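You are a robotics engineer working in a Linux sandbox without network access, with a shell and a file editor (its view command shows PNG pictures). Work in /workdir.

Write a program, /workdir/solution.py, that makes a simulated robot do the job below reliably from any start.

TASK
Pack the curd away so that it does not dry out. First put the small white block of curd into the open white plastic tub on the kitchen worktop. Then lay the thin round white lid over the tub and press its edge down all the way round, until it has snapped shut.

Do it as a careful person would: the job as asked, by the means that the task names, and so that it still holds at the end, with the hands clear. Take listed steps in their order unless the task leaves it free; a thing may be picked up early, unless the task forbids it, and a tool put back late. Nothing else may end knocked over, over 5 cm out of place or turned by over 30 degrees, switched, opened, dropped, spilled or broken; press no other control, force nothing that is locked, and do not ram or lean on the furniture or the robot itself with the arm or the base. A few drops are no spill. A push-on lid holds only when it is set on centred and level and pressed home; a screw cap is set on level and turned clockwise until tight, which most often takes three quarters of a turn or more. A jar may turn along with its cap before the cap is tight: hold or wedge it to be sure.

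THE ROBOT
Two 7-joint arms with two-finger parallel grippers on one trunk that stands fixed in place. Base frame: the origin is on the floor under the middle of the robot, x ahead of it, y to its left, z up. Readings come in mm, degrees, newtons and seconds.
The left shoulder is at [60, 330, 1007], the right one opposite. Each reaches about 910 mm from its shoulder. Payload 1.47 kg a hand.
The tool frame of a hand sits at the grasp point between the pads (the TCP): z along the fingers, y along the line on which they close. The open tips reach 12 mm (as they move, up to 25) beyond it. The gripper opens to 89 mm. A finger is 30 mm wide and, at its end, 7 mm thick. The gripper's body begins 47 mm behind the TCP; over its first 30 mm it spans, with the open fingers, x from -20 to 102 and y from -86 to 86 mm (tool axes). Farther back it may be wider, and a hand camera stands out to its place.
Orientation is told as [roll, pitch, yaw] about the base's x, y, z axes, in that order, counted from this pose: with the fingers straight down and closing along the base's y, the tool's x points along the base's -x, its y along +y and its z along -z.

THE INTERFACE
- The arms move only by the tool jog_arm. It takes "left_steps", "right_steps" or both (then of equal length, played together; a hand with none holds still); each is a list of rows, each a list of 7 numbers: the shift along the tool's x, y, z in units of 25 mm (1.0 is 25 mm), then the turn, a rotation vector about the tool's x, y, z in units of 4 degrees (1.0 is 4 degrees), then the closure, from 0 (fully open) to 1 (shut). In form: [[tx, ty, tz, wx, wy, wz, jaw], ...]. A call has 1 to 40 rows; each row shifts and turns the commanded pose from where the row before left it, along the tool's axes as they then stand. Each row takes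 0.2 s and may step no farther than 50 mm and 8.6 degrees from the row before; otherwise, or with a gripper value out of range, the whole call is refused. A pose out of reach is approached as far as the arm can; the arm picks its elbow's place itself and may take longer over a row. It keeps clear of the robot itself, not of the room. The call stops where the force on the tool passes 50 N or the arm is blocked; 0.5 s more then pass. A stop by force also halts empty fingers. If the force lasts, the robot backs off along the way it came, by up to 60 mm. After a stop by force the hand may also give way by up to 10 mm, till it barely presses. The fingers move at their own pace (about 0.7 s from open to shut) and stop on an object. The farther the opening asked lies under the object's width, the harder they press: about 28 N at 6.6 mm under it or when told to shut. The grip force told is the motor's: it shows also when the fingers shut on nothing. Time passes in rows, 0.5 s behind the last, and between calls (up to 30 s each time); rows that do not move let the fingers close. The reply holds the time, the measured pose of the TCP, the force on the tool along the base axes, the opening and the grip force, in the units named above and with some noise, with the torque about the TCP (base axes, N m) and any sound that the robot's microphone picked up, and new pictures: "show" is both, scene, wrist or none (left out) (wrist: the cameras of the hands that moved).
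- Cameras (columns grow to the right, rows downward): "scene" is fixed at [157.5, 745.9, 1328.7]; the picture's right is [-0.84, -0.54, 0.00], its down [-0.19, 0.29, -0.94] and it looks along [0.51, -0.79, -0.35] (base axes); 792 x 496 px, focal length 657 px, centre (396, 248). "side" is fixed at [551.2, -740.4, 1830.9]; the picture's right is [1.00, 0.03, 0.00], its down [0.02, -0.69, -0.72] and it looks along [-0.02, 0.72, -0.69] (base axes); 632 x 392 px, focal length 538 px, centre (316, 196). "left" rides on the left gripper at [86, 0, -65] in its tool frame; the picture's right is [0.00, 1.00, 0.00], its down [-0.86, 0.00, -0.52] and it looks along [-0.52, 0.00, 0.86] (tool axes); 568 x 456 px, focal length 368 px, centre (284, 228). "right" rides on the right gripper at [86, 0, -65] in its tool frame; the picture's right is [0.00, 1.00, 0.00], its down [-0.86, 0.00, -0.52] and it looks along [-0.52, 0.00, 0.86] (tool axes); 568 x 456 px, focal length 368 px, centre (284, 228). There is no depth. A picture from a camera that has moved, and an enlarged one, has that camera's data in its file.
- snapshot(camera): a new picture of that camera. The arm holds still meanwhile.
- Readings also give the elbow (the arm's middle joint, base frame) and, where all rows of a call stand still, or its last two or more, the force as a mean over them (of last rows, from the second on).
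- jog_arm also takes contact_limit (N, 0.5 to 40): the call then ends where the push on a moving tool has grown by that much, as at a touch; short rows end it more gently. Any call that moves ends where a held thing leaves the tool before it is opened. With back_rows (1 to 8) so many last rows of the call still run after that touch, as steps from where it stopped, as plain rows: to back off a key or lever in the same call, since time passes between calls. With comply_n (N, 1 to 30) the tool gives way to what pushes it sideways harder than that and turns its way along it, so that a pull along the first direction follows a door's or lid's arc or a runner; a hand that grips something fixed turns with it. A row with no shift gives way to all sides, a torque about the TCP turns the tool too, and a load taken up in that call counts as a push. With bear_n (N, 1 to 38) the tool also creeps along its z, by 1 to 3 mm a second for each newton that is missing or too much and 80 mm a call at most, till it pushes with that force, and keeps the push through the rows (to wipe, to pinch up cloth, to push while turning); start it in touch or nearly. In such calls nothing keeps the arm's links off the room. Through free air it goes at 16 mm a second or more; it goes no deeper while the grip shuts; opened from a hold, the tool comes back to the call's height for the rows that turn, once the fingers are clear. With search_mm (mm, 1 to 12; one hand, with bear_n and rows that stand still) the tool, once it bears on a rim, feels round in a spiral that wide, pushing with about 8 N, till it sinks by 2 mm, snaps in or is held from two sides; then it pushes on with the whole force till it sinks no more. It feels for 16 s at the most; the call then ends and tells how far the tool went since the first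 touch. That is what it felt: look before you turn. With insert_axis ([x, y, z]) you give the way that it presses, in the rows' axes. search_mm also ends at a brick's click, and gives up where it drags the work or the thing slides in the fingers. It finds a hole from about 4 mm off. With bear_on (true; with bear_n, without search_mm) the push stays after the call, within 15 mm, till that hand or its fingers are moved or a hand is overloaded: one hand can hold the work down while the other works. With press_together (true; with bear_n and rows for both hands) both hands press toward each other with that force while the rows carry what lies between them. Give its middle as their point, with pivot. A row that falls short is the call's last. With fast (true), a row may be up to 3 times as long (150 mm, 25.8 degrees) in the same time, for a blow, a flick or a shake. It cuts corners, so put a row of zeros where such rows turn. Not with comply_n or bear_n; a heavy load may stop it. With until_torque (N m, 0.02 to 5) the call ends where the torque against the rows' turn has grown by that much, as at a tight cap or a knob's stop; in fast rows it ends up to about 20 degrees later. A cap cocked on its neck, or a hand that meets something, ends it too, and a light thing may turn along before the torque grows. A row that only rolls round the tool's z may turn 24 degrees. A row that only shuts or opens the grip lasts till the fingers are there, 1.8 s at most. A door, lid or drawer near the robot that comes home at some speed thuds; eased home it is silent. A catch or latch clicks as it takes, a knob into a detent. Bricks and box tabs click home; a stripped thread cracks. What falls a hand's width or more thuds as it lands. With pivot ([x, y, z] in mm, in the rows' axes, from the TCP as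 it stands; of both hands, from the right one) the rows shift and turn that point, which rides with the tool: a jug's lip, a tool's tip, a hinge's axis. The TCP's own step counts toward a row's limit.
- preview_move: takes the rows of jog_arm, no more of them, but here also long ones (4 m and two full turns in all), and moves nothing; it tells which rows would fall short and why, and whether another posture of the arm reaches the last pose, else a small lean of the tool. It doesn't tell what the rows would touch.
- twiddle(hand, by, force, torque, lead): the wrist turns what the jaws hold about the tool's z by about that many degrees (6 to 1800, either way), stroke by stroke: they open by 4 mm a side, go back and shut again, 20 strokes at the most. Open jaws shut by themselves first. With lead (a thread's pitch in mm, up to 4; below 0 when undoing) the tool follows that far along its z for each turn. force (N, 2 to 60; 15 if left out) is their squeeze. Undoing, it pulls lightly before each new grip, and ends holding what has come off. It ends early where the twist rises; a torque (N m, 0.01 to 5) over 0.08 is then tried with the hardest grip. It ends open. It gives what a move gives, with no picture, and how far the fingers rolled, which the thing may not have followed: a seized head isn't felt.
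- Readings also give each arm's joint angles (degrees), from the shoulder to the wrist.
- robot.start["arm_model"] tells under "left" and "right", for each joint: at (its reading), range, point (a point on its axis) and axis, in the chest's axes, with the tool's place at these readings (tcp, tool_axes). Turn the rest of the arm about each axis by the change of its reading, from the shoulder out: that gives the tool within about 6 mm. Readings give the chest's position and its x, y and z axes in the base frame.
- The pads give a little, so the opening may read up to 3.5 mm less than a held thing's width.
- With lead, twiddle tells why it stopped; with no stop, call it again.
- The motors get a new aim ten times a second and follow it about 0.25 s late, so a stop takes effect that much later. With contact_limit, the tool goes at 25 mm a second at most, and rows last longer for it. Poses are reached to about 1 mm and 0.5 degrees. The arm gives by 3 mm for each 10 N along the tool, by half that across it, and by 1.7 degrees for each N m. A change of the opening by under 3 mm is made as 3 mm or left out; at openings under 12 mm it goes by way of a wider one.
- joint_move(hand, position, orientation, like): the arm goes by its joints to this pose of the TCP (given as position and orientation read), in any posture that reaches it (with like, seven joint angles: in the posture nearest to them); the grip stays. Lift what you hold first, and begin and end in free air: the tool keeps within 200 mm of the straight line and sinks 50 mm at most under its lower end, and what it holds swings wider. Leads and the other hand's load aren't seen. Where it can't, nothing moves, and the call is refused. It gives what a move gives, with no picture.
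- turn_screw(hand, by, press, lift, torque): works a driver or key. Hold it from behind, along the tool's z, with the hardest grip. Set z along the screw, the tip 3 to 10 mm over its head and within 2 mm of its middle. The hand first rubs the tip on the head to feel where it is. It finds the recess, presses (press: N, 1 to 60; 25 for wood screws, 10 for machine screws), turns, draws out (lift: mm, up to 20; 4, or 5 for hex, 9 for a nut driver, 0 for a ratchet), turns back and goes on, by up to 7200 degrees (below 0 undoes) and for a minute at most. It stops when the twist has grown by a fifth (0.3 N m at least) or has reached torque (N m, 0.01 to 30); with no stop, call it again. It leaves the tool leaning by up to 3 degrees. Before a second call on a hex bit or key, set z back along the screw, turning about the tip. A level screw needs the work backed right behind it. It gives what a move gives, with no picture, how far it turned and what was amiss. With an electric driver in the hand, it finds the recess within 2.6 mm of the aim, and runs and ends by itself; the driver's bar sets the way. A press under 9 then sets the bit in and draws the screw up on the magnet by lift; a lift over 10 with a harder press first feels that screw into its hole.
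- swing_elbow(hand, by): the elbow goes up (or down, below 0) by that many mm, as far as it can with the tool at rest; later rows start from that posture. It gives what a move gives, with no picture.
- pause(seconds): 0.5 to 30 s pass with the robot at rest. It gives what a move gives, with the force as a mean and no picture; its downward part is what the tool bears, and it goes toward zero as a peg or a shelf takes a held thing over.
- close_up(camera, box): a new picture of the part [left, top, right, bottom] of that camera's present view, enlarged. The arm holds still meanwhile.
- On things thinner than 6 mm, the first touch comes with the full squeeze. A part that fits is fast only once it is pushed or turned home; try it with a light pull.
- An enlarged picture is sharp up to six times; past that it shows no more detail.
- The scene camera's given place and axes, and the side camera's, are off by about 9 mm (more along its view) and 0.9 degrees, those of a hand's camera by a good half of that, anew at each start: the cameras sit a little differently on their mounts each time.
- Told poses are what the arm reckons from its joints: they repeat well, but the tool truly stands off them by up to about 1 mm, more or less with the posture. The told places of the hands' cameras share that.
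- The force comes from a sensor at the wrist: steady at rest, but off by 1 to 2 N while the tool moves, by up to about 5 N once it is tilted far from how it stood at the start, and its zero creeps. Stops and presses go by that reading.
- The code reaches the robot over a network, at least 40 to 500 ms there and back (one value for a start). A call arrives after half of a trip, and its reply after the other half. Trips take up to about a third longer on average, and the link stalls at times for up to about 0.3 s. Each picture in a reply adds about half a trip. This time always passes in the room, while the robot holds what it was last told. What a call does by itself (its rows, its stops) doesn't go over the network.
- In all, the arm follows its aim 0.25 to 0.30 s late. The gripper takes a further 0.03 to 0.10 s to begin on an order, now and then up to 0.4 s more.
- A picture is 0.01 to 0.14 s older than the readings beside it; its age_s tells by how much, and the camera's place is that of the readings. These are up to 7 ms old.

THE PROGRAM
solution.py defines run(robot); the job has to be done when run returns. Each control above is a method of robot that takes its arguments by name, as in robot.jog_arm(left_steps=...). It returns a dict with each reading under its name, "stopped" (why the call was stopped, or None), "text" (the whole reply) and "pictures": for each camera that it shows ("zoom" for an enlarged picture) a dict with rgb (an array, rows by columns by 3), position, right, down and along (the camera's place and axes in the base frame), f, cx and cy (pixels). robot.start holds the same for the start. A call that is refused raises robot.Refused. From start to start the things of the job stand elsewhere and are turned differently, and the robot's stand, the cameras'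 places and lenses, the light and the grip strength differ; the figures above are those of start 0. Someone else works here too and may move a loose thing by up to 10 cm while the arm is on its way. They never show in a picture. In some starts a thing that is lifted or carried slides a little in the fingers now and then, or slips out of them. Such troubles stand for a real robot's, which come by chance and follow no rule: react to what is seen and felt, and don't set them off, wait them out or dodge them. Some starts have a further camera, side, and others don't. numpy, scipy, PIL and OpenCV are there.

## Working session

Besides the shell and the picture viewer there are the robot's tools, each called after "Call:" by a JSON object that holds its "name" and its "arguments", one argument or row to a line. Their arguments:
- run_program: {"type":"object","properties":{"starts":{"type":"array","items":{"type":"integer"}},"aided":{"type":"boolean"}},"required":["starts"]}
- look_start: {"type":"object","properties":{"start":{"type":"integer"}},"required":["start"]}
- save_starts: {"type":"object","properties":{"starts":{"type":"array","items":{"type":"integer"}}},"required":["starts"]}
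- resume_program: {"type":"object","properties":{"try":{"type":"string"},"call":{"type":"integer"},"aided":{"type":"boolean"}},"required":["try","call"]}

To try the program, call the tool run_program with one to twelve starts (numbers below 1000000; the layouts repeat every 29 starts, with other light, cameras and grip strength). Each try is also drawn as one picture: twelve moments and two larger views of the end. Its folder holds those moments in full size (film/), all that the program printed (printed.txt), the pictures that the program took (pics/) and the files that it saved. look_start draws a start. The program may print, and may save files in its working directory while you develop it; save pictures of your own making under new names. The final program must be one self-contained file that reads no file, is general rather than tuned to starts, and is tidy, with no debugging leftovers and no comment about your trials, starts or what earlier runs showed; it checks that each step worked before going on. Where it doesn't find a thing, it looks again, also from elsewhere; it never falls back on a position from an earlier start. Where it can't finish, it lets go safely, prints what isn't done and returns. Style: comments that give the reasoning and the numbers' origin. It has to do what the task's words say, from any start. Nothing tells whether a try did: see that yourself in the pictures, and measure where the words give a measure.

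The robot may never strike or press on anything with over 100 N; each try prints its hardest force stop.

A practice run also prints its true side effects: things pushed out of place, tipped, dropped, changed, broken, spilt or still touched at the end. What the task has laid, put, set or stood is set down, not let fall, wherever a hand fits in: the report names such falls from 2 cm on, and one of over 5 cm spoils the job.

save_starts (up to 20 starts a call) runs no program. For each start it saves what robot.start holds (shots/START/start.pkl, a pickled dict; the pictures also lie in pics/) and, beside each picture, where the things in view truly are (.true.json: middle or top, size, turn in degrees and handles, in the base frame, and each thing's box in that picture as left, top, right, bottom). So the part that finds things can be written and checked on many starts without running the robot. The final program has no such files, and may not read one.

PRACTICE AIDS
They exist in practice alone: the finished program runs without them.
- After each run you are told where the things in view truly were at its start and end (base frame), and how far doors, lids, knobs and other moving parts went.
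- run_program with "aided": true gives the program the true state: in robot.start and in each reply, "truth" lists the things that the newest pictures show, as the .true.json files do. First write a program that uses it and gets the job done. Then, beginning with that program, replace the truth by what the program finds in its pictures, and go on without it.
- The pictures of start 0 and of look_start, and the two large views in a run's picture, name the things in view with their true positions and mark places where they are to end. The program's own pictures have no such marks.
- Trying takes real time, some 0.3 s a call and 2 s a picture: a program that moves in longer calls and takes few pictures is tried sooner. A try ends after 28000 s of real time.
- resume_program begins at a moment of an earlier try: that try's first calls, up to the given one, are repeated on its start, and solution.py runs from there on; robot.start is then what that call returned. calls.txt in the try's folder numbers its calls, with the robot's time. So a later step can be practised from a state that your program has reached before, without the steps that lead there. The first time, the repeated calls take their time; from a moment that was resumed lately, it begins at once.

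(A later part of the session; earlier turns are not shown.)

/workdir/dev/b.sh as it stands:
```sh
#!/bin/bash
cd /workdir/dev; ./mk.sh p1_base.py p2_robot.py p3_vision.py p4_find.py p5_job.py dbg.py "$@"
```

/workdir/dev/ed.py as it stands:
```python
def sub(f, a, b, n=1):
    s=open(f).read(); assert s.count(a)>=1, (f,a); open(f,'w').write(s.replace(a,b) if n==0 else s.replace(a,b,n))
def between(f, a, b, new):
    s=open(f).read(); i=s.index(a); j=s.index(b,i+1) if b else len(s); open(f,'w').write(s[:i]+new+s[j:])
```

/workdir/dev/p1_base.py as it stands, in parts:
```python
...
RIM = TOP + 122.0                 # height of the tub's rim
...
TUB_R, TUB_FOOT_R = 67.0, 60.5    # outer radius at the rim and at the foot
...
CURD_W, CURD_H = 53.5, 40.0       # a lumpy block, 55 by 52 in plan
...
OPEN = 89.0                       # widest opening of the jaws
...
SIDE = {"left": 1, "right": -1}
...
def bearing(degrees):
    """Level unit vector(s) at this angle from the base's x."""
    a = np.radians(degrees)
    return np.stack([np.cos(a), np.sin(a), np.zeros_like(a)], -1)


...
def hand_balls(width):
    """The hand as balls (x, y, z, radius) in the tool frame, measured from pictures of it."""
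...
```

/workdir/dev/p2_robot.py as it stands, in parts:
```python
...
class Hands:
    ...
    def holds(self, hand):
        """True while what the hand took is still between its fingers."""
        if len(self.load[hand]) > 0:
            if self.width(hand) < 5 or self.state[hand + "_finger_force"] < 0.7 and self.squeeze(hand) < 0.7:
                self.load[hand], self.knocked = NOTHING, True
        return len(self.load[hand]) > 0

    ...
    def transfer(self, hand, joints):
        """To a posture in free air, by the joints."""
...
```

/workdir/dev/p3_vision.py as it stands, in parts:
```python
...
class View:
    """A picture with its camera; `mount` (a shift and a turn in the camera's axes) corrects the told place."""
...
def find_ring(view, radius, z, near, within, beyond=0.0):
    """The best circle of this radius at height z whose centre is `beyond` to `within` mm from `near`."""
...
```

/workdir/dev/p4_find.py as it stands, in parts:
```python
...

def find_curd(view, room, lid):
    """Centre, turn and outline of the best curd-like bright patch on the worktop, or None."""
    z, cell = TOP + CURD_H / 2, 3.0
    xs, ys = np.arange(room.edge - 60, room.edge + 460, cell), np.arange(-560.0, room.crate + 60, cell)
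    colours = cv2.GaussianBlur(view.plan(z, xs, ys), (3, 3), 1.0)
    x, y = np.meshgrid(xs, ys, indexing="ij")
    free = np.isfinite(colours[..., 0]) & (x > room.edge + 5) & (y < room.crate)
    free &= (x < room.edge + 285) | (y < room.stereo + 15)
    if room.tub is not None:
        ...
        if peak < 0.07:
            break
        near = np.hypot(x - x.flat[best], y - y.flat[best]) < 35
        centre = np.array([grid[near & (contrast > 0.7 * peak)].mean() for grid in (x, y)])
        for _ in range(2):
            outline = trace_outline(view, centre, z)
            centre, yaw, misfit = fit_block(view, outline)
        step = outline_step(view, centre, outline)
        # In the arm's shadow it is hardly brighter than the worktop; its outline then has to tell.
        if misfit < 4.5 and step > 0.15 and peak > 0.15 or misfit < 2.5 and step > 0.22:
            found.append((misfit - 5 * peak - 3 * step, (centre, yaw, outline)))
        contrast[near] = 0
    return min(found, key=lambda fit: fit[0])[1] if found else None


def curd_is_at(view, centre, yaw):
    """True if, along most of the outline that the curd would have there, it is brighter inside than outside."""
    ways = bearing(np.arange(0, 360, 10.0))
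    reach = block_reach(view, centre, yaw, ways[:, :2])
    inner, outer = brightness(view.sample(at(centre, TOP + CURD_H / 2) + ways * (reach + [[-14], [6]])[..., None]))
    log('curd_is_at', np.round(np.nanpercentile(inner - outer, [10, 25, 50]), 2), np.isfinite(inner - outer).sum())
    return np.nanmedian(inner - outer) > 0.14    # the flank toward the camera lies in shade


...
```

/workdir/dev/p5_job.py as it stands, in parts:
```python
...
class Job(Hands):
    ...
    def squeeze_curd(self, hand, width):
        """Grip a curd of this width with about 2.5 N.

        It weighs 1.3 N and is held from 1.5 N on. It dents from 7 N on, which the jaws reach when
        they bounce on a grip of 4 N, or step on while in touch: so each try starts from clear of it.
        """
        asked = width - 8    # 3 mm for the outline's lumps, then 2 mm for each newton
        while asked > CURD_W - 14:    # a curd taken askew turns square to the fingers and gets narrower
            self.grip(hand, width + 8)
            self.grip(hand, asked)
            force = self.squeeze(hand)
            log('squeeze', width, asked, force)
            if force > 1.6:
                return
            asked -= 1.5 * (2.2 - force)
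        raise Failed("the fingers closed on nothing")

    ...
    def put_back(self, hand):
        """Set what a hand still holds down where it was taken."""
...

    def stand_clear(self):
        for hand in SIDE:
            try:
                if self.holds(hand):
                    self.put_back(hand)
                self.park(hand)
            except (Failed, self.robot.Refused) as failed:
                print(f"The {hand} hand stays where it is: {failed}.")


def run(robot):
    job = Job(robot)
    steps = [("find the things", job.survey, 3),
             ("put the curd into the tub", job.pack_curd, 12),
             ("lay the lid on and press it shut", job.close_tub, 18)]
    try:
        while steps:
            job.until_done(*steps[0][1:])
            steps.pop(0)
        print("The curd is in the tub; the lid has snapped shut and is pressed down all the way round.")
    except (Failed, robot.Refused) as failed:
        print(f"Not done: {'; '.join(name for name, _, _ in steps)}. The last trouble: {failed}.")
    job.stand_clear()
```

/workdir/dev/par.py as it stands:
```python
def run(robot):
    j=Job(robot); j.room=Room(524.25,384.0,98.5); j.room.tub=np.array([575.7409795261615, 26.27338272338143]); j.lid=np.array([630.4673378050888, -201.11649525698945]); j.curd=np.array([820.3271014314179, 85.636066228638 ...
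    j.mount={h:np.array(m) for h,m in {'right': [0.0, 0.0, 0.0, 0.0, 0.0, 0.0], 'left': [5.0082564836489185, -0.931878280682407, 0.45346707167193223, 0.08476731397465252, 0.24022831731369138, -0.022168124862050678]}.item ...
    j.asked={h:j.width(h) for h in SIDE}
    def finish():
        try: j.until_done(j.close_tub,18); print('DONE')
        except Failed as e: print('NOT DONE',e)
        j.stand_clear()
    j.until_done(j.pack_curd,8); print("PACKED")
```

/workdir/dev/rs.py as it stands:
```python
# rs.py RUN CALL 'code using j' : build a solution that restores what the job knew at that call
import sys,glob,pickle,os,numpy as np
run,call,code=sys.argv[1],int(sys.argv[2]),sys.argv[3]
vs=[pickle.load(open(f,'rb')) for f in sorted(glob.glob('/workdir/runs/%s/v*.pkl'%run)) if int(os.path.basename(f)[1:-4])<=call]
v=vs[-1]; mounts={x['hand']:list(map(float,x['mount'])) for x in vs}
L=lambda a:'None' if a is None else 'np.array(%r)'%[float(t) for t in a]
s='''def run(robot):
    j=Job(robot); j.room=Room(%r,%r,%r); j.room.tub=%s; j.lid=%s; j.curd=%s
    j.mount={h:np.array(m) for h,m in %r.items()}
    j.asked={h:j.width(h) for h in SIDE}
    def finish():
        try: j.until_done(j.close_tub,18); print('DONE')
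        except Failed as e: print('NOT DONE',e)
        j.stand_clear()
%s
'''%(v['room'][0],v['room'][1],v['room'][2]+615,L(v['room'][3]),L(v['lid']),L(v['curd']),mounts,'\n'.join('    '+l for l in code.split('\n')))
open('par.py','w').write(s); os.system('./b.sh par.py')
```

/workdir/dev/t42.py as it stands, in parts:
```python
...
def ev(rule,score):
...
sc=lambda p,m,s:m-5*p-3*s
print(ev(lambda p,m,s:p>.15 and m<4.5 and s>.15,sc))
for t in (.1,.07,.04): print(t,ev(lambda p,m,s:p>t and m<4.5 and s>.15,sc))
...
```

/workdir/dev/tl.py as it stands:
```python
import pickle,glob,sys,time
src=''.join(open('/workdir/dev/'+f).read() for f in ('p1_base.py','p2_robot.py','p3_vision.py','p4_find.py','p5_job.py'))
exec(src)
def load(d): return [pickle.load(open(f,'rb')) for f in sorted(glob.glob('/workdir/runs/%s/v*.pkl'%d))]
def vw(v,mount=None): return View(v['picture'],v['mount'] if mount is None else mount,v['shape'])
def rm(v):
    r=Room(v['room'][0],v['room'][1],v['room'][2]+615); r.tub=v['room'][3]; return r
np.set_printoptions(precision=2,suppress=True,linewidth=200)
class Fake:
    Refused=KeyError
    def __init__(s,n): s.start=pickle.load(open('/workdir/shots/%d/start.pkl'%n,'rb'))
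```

```bash
cd /workdir/dev; cat > /tmp/x.py <<'E'
from ed import *
between('p5_job.py','    def stand_clear(self):','def run(robot)','''    def stand_clear(self):
        """Both hands empty and back where they began."""
        for hand in sorted(SIDE, key=self.holds, reverse=True):
            try:
                if self.holds(hand):
                    self.put_back(hand)
                self.transfer(hand, self.arms[hand].zero)
            except (Failed, self.robot.Refused) as failed:
                print(f"The {hand} hand stays where it is: {failed}.")


''')
E
PYTHONPATH=. python3 /tmp/x.py; ./b.sh; python3 - <<'E'
import pickle,glob,numpy as np
for f in sorted(glob.glob('/workdir/shots/*/start.pkl'))[:29]:
    s=pickle.load(open(f,'rb')); print(f.split('/')[3],np.round(s['left_position']),np.round(s['right_position']),np.abs(np.array(s['arm_model']['left']['at'])-s['left_joint angles']).max().round(1),end=' | ')
E
cat yaw.py
```

```text
0 [ 339.  196. 1183.] [ 380.  -93. 1220.] 0.1 | 1 [ 354.  602. 1205.] [ 360. -153. 1235.] 0.0 | 10 [ 374.  578. 1174.] [ 430. -247. 1170.] 0.1 | 11 [ 427.  247. 1212.] [ 376. -110. 1185.] 0.0 | 12 [ 360.  291. 1272.] [ 459.  -61. 1197.] 0.0 | 13 [ 329.  213. 1235.] [ 375. -111. 1201.] 0.0 | 14 [ 373.  120. 1182.] [ 354. -167. 1260.] 0.0 | 15 [ 340.  194. 1255.] [ 362. -148. 1228.] 0.0 | 16 [ 340.  195. 1204.] [ 377. -105. 1210.] 0.1 | 17 [ 325.  218. 1254.] [ 374. -115. 1198.] 0.0 | 18 [ 305.  246. 1206.] [ 317.  -42. 1143.] 0.0 | 19 [ 325.  219. 1232.] [ 374. -116. 1239.] 0.0 | 2 [ 340.  194. 1198.] [ 312.  -71. 1243.] 0.0 | 20 [ 303.  648. 1225.] [ 317.  -50. 1236.] 0.0 | 21 [ 352.  172. 1196.] [ 360. -154. 1249.] 0.0 | 22 [ 362.  152. 1246.] [ 371. -126. 1165.] 0.1 | 23 [ 321.  224. 1198.] [ 316.  -55. 1268.] 0.0 | 24 [ 355.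  164. 1260.] [ 361. -150. 1164.] 0.0 | 25 [ 336.  202. 1258.] [ 377. -106. 1190.] 0.0 | 26 [ 339.  196. 1243.] [ 386.  -66. 1192.] 0.1 | 27 [ 300.  650. 1178.] [ 315.  -57. 1267.] 0.0 | 28 [ 343.  310. 1245.] [ 319.  -37. 1163.] 0.1 | 3 [ 330.  212. 1208.] [ 310.  -78. 1252.] 0.0 | 4 [ 287.  661. 1187.] [ 318.  -40. 1166.] 0.0 | 5 [ 350.  175. 1164.] [ 343. -190. 1203.] 0.1 | 6 [ 384.  258. 1193.] [ 376. -107. 1188.] 0.0 | 7 [ 357.  161. 1229.] [ 376. -110. 1208.] 0.0 | 8 [ 311.  642. 1189.] [ 312.  -73. 1254.] 0.0 | 9 [ 346.  183. 1203.] [ 309.  -86. 1242.] 0.0 | import sys,glob,re
for d in sorted(sum((glob.glob('/workdir/runs/'+g) for g in sys.argv[1:]),[])):
    last=None; out=[]
    for l in open(d+'/log.txt'):
        m=re.search(r'tub ([-0-9.]+),([-0-9.]+),[0-9.]+ t(\d+) y([-0-9.]+)',l)
        if not m: continue
        x,y,t,w=map(float,m.groups())
        if last:
            dw=(w-last[2]+180)%360-180; dd=((x-last[0])**2+(y-last[1])**2)**.5
            if abs(dw)>=4 or dd>=8: out.append('%s:%s %+.0fdeg %.0fmm'%(l.split()[0],l.split()[1],dw,dd))
        last=(x,y,w)
    if out: print(d.split('/')[-1],'; '.join(out))
```

Call:
{"name": "run_program", "arguments": {
  "starts": [3001,3002],
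  "aided": true
}}

```text
start 3001: the program ran to its end; ended at 421 s after 202 calls; force stops 0; side effects: none; picture: runs/069_start3001/film.png
truly, at the start (base frame, mm): curd block middle [628.0, 113.0, 850.0], turned -68.0 degrees; cream tub middle [626.0, -28.0, 891.0], turned -176.0 degrees
truly, at the end (base frame, mm): curd block middle [608.0, -45.0, 854.0], turned -113.0 degrees; cream tub middle [622.0, -29.0, 891.0], turned -175.0 degrees; cream tub cap middle [622.0, -29.0, 951.0], turned -178.0 degrees
truly, parts that move: stereo tuning knob turns from 0 (shut) to 270 (open) degrees: 0 at the start, 0 to 0 on the way, 0 at the end; far cassette flap turns from 0 (shut) to 38 (open) degrees: -0 at the start, -0 to -0 on the way, -0 at the end; stereo volume knob turns from 0 (shut) to 240 (open) degrees: 0 at the start, 0 to 0 on the way, 0 at the end; far kitchen drawer slides from 0 (shut) to 343 (open) mm: 0 at the start, 0 to 0 on the way, 0 at the end; stereo power knob turns from 0 (shut) to 70 (open) degrees: 0 at the start, 0 to 0 on the way, 0 at the end; near cassette flap turns from 0 (shut) to 38 (open) degrees: -0 at the start, -0 to -0 on the way, -0 at the end; middle kitchen drawer slides from 0 (shut) to 343 (open) mm: 0 at the start, 0 to 0 on the way, 0 at the end; near kitchen drawer slides from 0 (shut) to 343 (open) mm: 0 at the start, 0 to 0 on the way, 0 at the end
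Trying again: what the left hand held slipped out.
Trying again: the curd is no longer where it was.
The curd is in the tub; the lid has snapped shut and is pressed down all the way round.

start 3002: the program ran to its end; ended at 450 s after 207 calls; force stops 0; side effects: none; picture: runs/069_start3002/film.png
truly, at the start (base frame, mm): curd block middle [791.0, 89.0, 850.0], turned -37.0 degrees; cream tub middle [633.0, 80.0, 891.0], turned -30.0 degrees; stereo tuning knob middle [777.0, 203.0, 1020.0], turned to 0.0 degrees (shut 0.0, open 270.0)
truly, at the end (base frame, mm): curd block middle [627.0, 47.0, 854.0], turned -42.0 degrees; cream tub middle [634.0, 73.0, 891.0], turned -30.0 degrees; cream tub cap middle [634.0, 73.0, 952.0], turned 179.0 degrees; stereo tuning knob middle [777.0, 203.0, 1020.0], turned to 0.0 degrees (shut 0.0, open 270.0)
truly, parts that move: stereo tuning knob turns from 0 (shut) to 270 (open) degrees: 0 at the start, 0 to 0 on the way, 0 at the end; far kitchen drawer slides from 0 (shut) to 343 (open) mm: 0 at the start, 0 to 0 on the way, 0 at the end; stereo volume knob turns from 0 (shut) to 240 (open) degrees: 0 at the start, 0 to 0 on the way, 0 at the end; far cassette flap turns from 0 (shut) to 38 (open) degrees: -0 at the start, -0 to -0 on the way, -0 at the end; stereo power knob turns from 0 (shut) to 70 (open) degrees: 0 at the start, 0 to 0 on the way, 0 at the end; near cassette flap turns from 0 (shut) to 38 (open) degrees: -0 at the start, -0 to -0 on the way, -0 at the end; middle kitchen drawer slides from 0 (shut) to 343 (open) mm: 0 at the start, 0 to 0 on the way, 0 at the end
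The curd is in the tub; the lid has snapped shut and is pressed down all the way round.
```

```bash
cd /workdir/runs; ls 068_start3002/pics | grep png | tr '\n' ' '; cat > ../dev/t46.py <<'E'
import sys,glob,cv2,numpy as np
d=glob.glob('/workdir/runs/'+sys.argv[1])[-1]; fs=sorted(glob.glob(d+'/pics/*.png'))[int(sys.argv[2]):int(sys.argv[3])]
ims=[]
for f in fs:
    im=cv2.resize(cv2.imread(f),(284,228),interpolation=cv2.INTER_AREA); cv2.putText(im,f.split('/')[-1][:-4],(3,14),0,.5,(0,255,255),1); ims.append(im)
while len(ims)%5: ims.append(ims[0]*0)
cv2.imwrite('/tmp/a.png',np.vstack([np.hstack(ims[i:i+5]) for i in range(0,len(ims),5)]))
E
python3 ../dev/t46.py 068_start3002 13 38; awk '{printf "%s:%s ",$1,substr($4,1,2)}' 068_start3002/calls.txt | cut -c1-1800
```

```text
000_left.png 000_right.png 000_scene.png 000_side.png 002_right.png 005_left.png 009_right.png 011_right.png 014_right.png 016_right.png 020_left.png 023_left.png 025_left.png 028_left.png 031_left.png 033_left.png 040_left.png 061_left.png 063_left.png 066_left.png 078_left.png 080_left.png 082_left.png 089_left.png 103_left.png 105_left.png 115_left.png 117_left.png 119_left.png 130_left.png 132_left.png 133_left.png 135_left.png 138_right.png 150_right.png 152_right.png 164_right.png 167_left.png 179_left.png 183_left.png 191_left.png 193_left.png 235_left.png 237_left.png 247_left.png 255_left.png 263_left.png 270_left.png 278_left.png 285_left.png 293_left.png 295_left.png 1:jo 2:sn 3:jo 4:sn 5:jo 6:jo 7:sn 8:jo 9:sn 10:jo 11:sn 12:jo 13:sn 14:jo 15:jo 16:sn 17:jo 18:sn 19:jo 20:sn 21:jo 22:sn 23:jo 24:sn 25:jo 26:sn 27:jo 28:jo 29:jo 30:jo 31:sn 32:jo 33:jo 34:jo 35:pa 36:pa 37:pa 38:jo 39:pa 40:jo 41:jo 42:pa 43:pa 44:pa 45:jo 46:jo 47:sn 48:jo 49:sn 50:jo 51:sn 52:jo 53:jo 54:jo 55:jo 56:jo 57:jo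 58:jo 59:jo 60:sn 61:jo 62:sn 63:jo 64:sn 65:jo 66:jo 67:jo 68:jo 69:sn 70:jo 71:jo 72:jo 73:pa 74:pa 75:pa 76:jo 77:jo 78:jo 79:jo 80:sn 81:jo 82:sn 83:jo 84:jo 85:jo 86:jo 87:jo 88:jo 89:jo 90:sn 91:jo 92:sn 93:jo 94:sn 95:jo 96:jo 97:jo 98:jo 99:jo 100:jo 101:jo 102:jo 103:sn 104:jo 105:sn 106:sn 107:sn 108:jo 109:jo 110:sn 111:jo 112:jo 113:jo 114:pa 115:jo 116:jo 117:jo 118:jo 119:jo 120:sn 121:jo 122:sn 123:jo 124:jo 125:jo 126:pa 127:jo 128:jo 129:jo 130:jo 131:jo 132:sn 133:jo 134:jo 135:sn 136:jo 137:jo 138:jo 139:jo 140:jo 141:jo 142:jo 143:jo 144:jo 145:sn 146:jo 147:jo 148:jo 149:sn 150:jo 151:jo 152:jo 153:jo 154:jo 155:jo 156:sn 157:jo 158:sn 159:jo 160:jo 161:jo 162:pa 163:jo 164:jo 165:jo 166:jo 167:pa 168:jo 169:jo 170:jo 171:jo 172:pa 173:jo 174:jo 175:jo 176:jo 177:pa 178:jo 179:jo 180:jo 181:jo 182:pa 183:jo 184:jo 185:jo 186:jo 187:jo 188:pa 189:jo 190:jo 191:jo 192:jo 193:jo 194:jo 195:jo 196:sn 197:jo 198:sn 199:jo 200:jo 201:jo 202:pa 203:jo 204:jo 205:jo 206:jo 207:sn 208:jo 209:pa 210:jo 211:jo 212:jo 213:jo 214:sn 215:jo 216:pa 217:jo 218:jo 219:jo 220:jo 221:sn 222:jo 223:pa 224:jo 225:jo 226:jo 227:jo 228:sn 229:jo 230:pa 231:jo 232:jo 233:jo 234:jo 235:sn 236:jo 237:pa 238:jo 239:jo 240:jo 241:jo 242:sn 243:jo 244:pa 245:jo 246:jo 247:jo 248:jo 249:sn 250:jo 251:sn 252:jo 
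```

View /tmp/a.png

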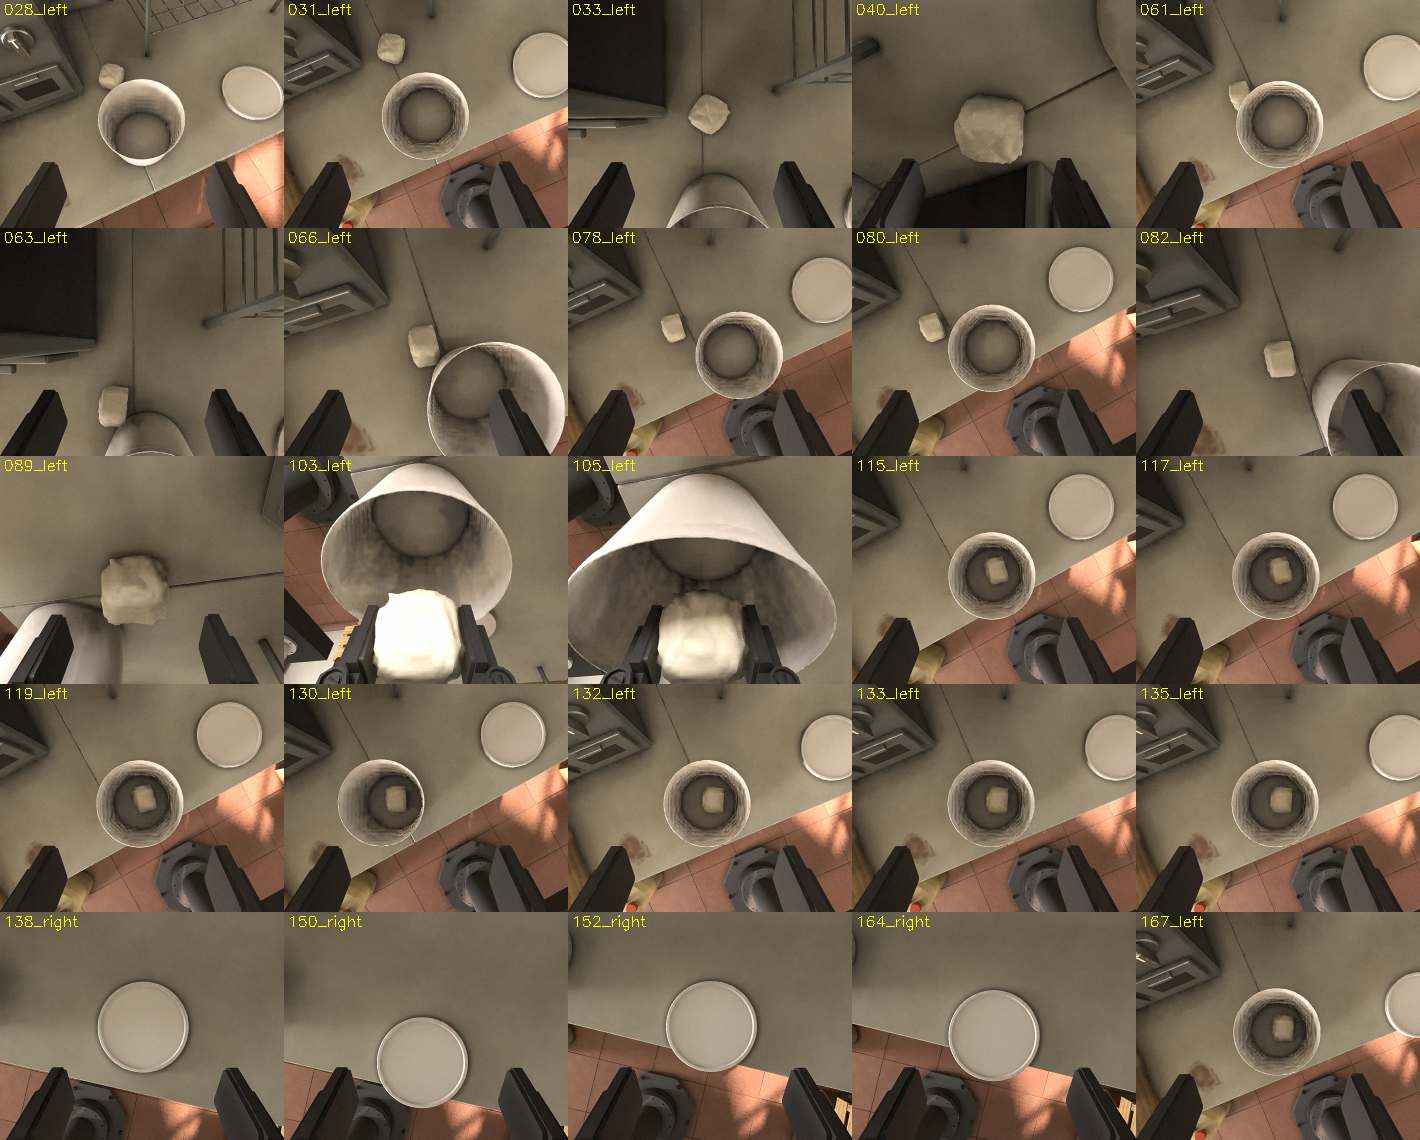

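```bash
cd /workdir/dev; grep -n 'picture' ../runs/069_start3002/log.txt | head -14 | cut -c1-80; python3 rs.py 069_start3002 24 '
c=at(j.room.tub,0); axes=downward(90+180)
spot=c+[-64,0,RIM-25]
j.park("right")
q,axes=j.upright("left",spot,30.0,(90,270),[60*UP,0*UP])
j.grip("left",30.0); j.transfer("left",q); j.move("left",spot-fingertip(axes,30.),axes,step=5.0); j.grip("left",0.0)
p,a=j.pose("left")
for ang in range(5,50,5):
    R=turn(UP*ang); j.line("left",c+R@(p-c),R@a,step=3.0)
j.grip("left",30.0); j.shift("left",70*UP); j.stand_clear()
'
```

```text
3:2 until_done>survey>picture r t4 p 589.9,-190.0,1130.3 o -0.1,31.1,179.9 F -0.
6:4 until_done>survey>picture l t9 p 590.2,190.2,1129.4 o 0.2,31.0,180.0 F 0.4,0
11:7 locate>look>picture r t14 p 591.4,-209.7,1020.0 o 0.1,31.1,-167.4 F 0.1,0.3
14:9 calibrate>look>picture r t17 p 573.5,-182.3,1014.2 o -7.8,36.2,138.5 F 0.0,
17:11 calibrate>look>picture r t23 p 587.8,-241.9,1014.8 o 7.5,36.2,-113.0 F 0.3
20:13 calibrate>look>picture r t26 p 528.1,-222.8,991.6 o 0.2,53.2,-167.0 F -0.1
25:16 locate>look>picture l t32 p 592.5,99.4,1132.8 o -0.2,31.4,156.4 F 0.2,-0.4
28:18 calibrate>look>picture l t36 p 595.4,132.2,1126.0 o -7.7,36.2,102.6 F 0.2,
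31:20 calibrate>look>picture l t41 p 571.4,75.8,1127.0 o 7.6,35.9,-149.0 F 0.4,0
34:22 calibrate>look>picture l t44 p 533.8,126.5,1103.8 o -0.4,53.3,156.5 F 0.7,
37:24 locate>look>picture l t47 p 593.3,100.5,1132.3 o 0.2,31.1,156.7 F 0.6,-0.2
41:26 locate>look>picture l t50 p 743.8,92.3,1030.7 o 0.0,31.1,179.8 F 0.7,0.1,-
48:31 pack_curd>take_curd>picture l t60 p 779.5,88.1,909.1 o -10.1,-7.9,52.5 F 0
58:42 pack_curd>lower_curd>picture l t82 p 633.0,77.1,998.9 o 0.0,-8.0,50.6 F 0.
```

Call:
{"name": "resume_program", "arguments": {
  "try": "069_start3002",
  "call": 24,
  "aided": true
}}

```text
start 3002: the program ran to its end; ended at 82 s after 17 calls; force stops 0; side effects: none; picture: runs/070_start3002/film.png
truly, at the start (base frame, mm): curd block middle [791.0, 89.0, 850.0], turned -37.0 degrees; cream tub middle [633.0, 80.0, 891.0], turned -30.0 degrees; stereo tuning knob middle [777.0, 203.0, 1020.0], turned to 0.0 degrees (shut 0.0, open 270.0)
truly, at the end (base frame, mm): curd block middle [791.0, 89.0, 850.0], turned -37.0 degrees; cheese tub top [620.0, 93.0, 834.0], turned 30.0 degrees; cream tub middle [620.0, 93.0, 891.0], turned 30.0 degrees; stereo tuning knob middle [777.0, 203.0, 1020.0], turned to 0.0 degrees (shut 0.0, open 270.0)
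truly, parts that move: stereo tuning knob turns from 0 (shut) to 270 (open) degrees: 0 at the start, 0 to 0 on the way, 0 at the end; far kitchen drawer slides from 0 (shut) to 343 (open) mm: 0 at the start, 0 to 0 on the way, 0 at the end; stereo volume knob turns from 0 (shut) to 240 (open) degrees: 0 at the start, 0 to 0 on the way, 0 at the end; far cassette flap turns from 0 (shut) to 38 (open) degrees: -0 at the start, -0 to -0 on the way, -0 at the end; stereo power knob turns from 0 (shut) to 70 (open) degrees: 0 at the start, 0 to 0 on the way, 0 at the end; near cassette flap turns from 0 (shut) to 38 (open) degrees: -0 at the start, -0 to -0 on the way, -0 at the end; middle kitchen drawer slides from 0 (shut) to 343 (open) mm: 0 at the start, 0 to 0 on the way, 0 at the end
```

```bash
cd /workdir/dev; cat ../runs/068_start3002/pics/063_left.json; cat > t47.py <<'E'
from tl import *
import json,warnings; warnings.simplefilter('ignore')
src=open('p4_find.py').read()
src=src[src.index('def find_curd'):src.index('def curd_is_at')]
src=src.replace("        if misfit < 4.5","        if misfit<8: print('   cand',centre.round(),yaw,round(float(peak),2),round(misfit,2),round(float(step),2),np.ptp(outline@bearing(np.array([yaw,yaw+90]))[:,:2].T,axis=0))\n        if misfit < 4.5")
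exec(src)
v0=pickle.load(open('/workdir/runs/069_start3002/v026.pkl','rb'))
for n,tub in ((63,(633,80)),(66,(633,80)),(78,(625,35)),(80,(625,35)),(82,(625,35))):
    p=json.load(open('/workdir/runs/068_start3002/pics/%03d_left.json'%n)); p={k:np.array(x) if isinstance(x,list) else x for k,x in p.items()}
    p['rgb']=cv2.imread('/workdir/runs/068_start3002/pics/%03d_left.png'%n)[...,::-1].copy()
    view=View(p,v0['mount'],hand_balls(OPEN)); r=rm(v0); r.tub=np.array(tub,float)
    if n>70: r.tub=find_ring(view,TUB_R,RIM,r.tub,60).centre
    print(n,r.tub); find_curd(view,r,v0['lid'])
E
python3 t47.py
```

```text
{"position": [793.6, 87.9, 1130.4], "right": [-0.0012, -1.0, 0.0027], "down": [-1.0, 0.0012, -0.0038], "along": [0.0038, -0.0027, -1.0], "f": 368.3, "cx": 284.0, "cy": 228.0, "age_s": 0.019}63 [633.  80.]
   cand [764. 254.] 9.0 0.6 5.49 -0.02 [41.12 49.26]
   cand [704. 127.] 87.0 0.13 2.82 0.43 [45.45 63.09]
   cand [ 935. -105.] 87.0 0.11 7.72 -0.35 [41.97 54.76]
   cand [774. 134.] 3.0 0.08 7.1 0.01 [81.88 84.67]
66 [633.  80.]
   cand [706. 126.] 84.0 0.27 3.44 0.41 [44.63 63.14]
   cand [706. 126.] 84.0 0.1 3.39 0.4 [44.43 63.1 ]
   cand [730. 305.] 15.0 0.1 4.53 0.0 [55.28 69.92]
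   cand [598. 216.] 15.0 0.08 3.46 0.01 [68.87 64.75]
78 [594.74  36.81]
   cand [689. 125.] 84.0 0.34 3.0 0.57 [43.98 57.55]
   cand [ 555. -140.] 87.0 0.12 3.32 0.01 [69.53 55.5 ]
80 [594.69  36.92]
   cand [689. 126.] 84.0 0.34 2.94 0.49 [47.69 58.75]
82 [594.64  37.19]
   cand [689. 124.] 81.0 0.35 2.26 0.58 [45.8  55.79]
   cand [729. 309.] 66.0 0.13 4.82 0.0 [53.8  56.33]
   cand [575. 130.] 78.0 0.09 6.76 0.01 [90.21 74.07]
```

```bash
cd /workdir/dev; python3 - <<'E'
s=open('t42.py').read(); s=s[:s.index('print(ev(')]
exec(s)
print(ev(lambda p,m,s:p>.07 and (p>.15 and m<4.5 and s>.15 or m<2.5 and s>.22),sc))
print(ev(lambda p,m,s:p>.07 and (p>.15 and m<4.5 and s>.15 or m<3.5 and s>.3),sc))
for T in (1.0,1.2,1.4,1.6,2.0): print(T,ev(lambda p,m,s:p>.07 and s>.15 and sc(p,m,s)<T,sc))
for w in (5,6):
  for T in (0.4,0.6,0.8,1.0,1.3): print(w,T,ev(lambda p,m,s:p>.07 and s>.15 and m-5*p-w*s<T,lambda p,m,s:m-5*p-w*s))
E
```

```text
{'full': (633, 1, 0), 'part': (281, 123, 0), 'hidden': (636, 633, 3), 'close': (204, 0, 0)}
{'full': (633, 1, 0), 'part': (281, 123, 0), 'hidden': (636, 632, 4), 'close': (204, 0, 0)}
1.0 {'full': (633, 1, 0), 'part': (281, 147, 0), 'hidden': (636, 636, 0), 'close': (204, 0, 0)}
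1.2 {'full': (633, 1, 0), 'part': (281, 141, 0), 'hidden': (636, 636, 0), 'close': (204, 0, 0)}
1.4 {'full': (633, 1, 0), 'part': (281, 133, 0), 'hidden': (636, 635, 1), 'close': (204, 0, 0)}
1.6 {'full': (633, 1, 0), 'part': (281, 126, 1), 'hidden': (636, 633, 3), 'close': (204, 0, 0)}
2.0 {'full': (633, 1, 0), 'part': (281, 118, 1), 'hidden': (636, 631, 5), 'close': (204, 0, 0)}
5 0.4 {'full': (633, 1, 0), 'part': (281, 157, 0), 'hidden': (636, 636, 0), 'close': (204, 0, 0)}
5 0.6 {'full': (633, 1, 0), 'part': (281, 144, 0), 'hidden': (636, 636, 0), 'close': (204, 0, 0)}
5 0.8 {'full': (633, 1, 0), 'part': (281, 138, 0), 'hidden': (636, 636, 0), 'close': (204, 0, 0)}
5 1.0 {'full': (633, 1, 0), 'part': (281, 131, 0), 'hidden': (636, 635, 1), 'close': (204, 0, 0)}
5 1.3 {'full': (633, 1, 0), 'part': (281, 121, 1), 'hidden': (636, 633, 3), 'close': (204, 0, 0)}
6 0.4 {'full': (633, 1, 0), 'part': (281, 142, 0), 'hidden': (636, 636, 0), 'close': (204, 0, 0)}
6 0.6 {'full': (633, 1, 0), 'part': (281, 137, 0), 'hidden': (636, 636, 0), 'close': (204, 0, 0)}
6 0.8 {'full': (633, 1, 0), 'part': (281, 131, 0), 'hidden': (636, 636, 0), 'close': (204, 0, 0)}
6 1.0 {'full': (633, 1, 0), 'part': (281, 122, 0), 'hidden': (636, 634, 2), 'close': (204, 0, 0)}
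6 1.3 {'full': (633, 1, 0), 'part': (281, 118, 1), 'hidden': (636, 632, 4), 'close': (204, 0, 0)}
```

```bash
cd /workdir/dev; cat > /tmp/x.py <<'E'
from ed import *
between('p4_find.py',"        # In the arm's shadow it is","        contrast[near] = 0",'''        doubt = misfit - 5 * peak - 6 * step    # in the arm's shadow the contrast is low, and the outline has to tell
        if step > 0.15 and doubt < 0.8:
            found.append((doubt, (centre, yaw, outline)))
''')
sub('p5_job.py','while asked > CURD_W - 14:    #','while asked > min(width, CURD_W) - 16:    #')
E
PYTHONPATH=. python3 /tmp/x.py; ./b.sh
```

```text
(no output)
```

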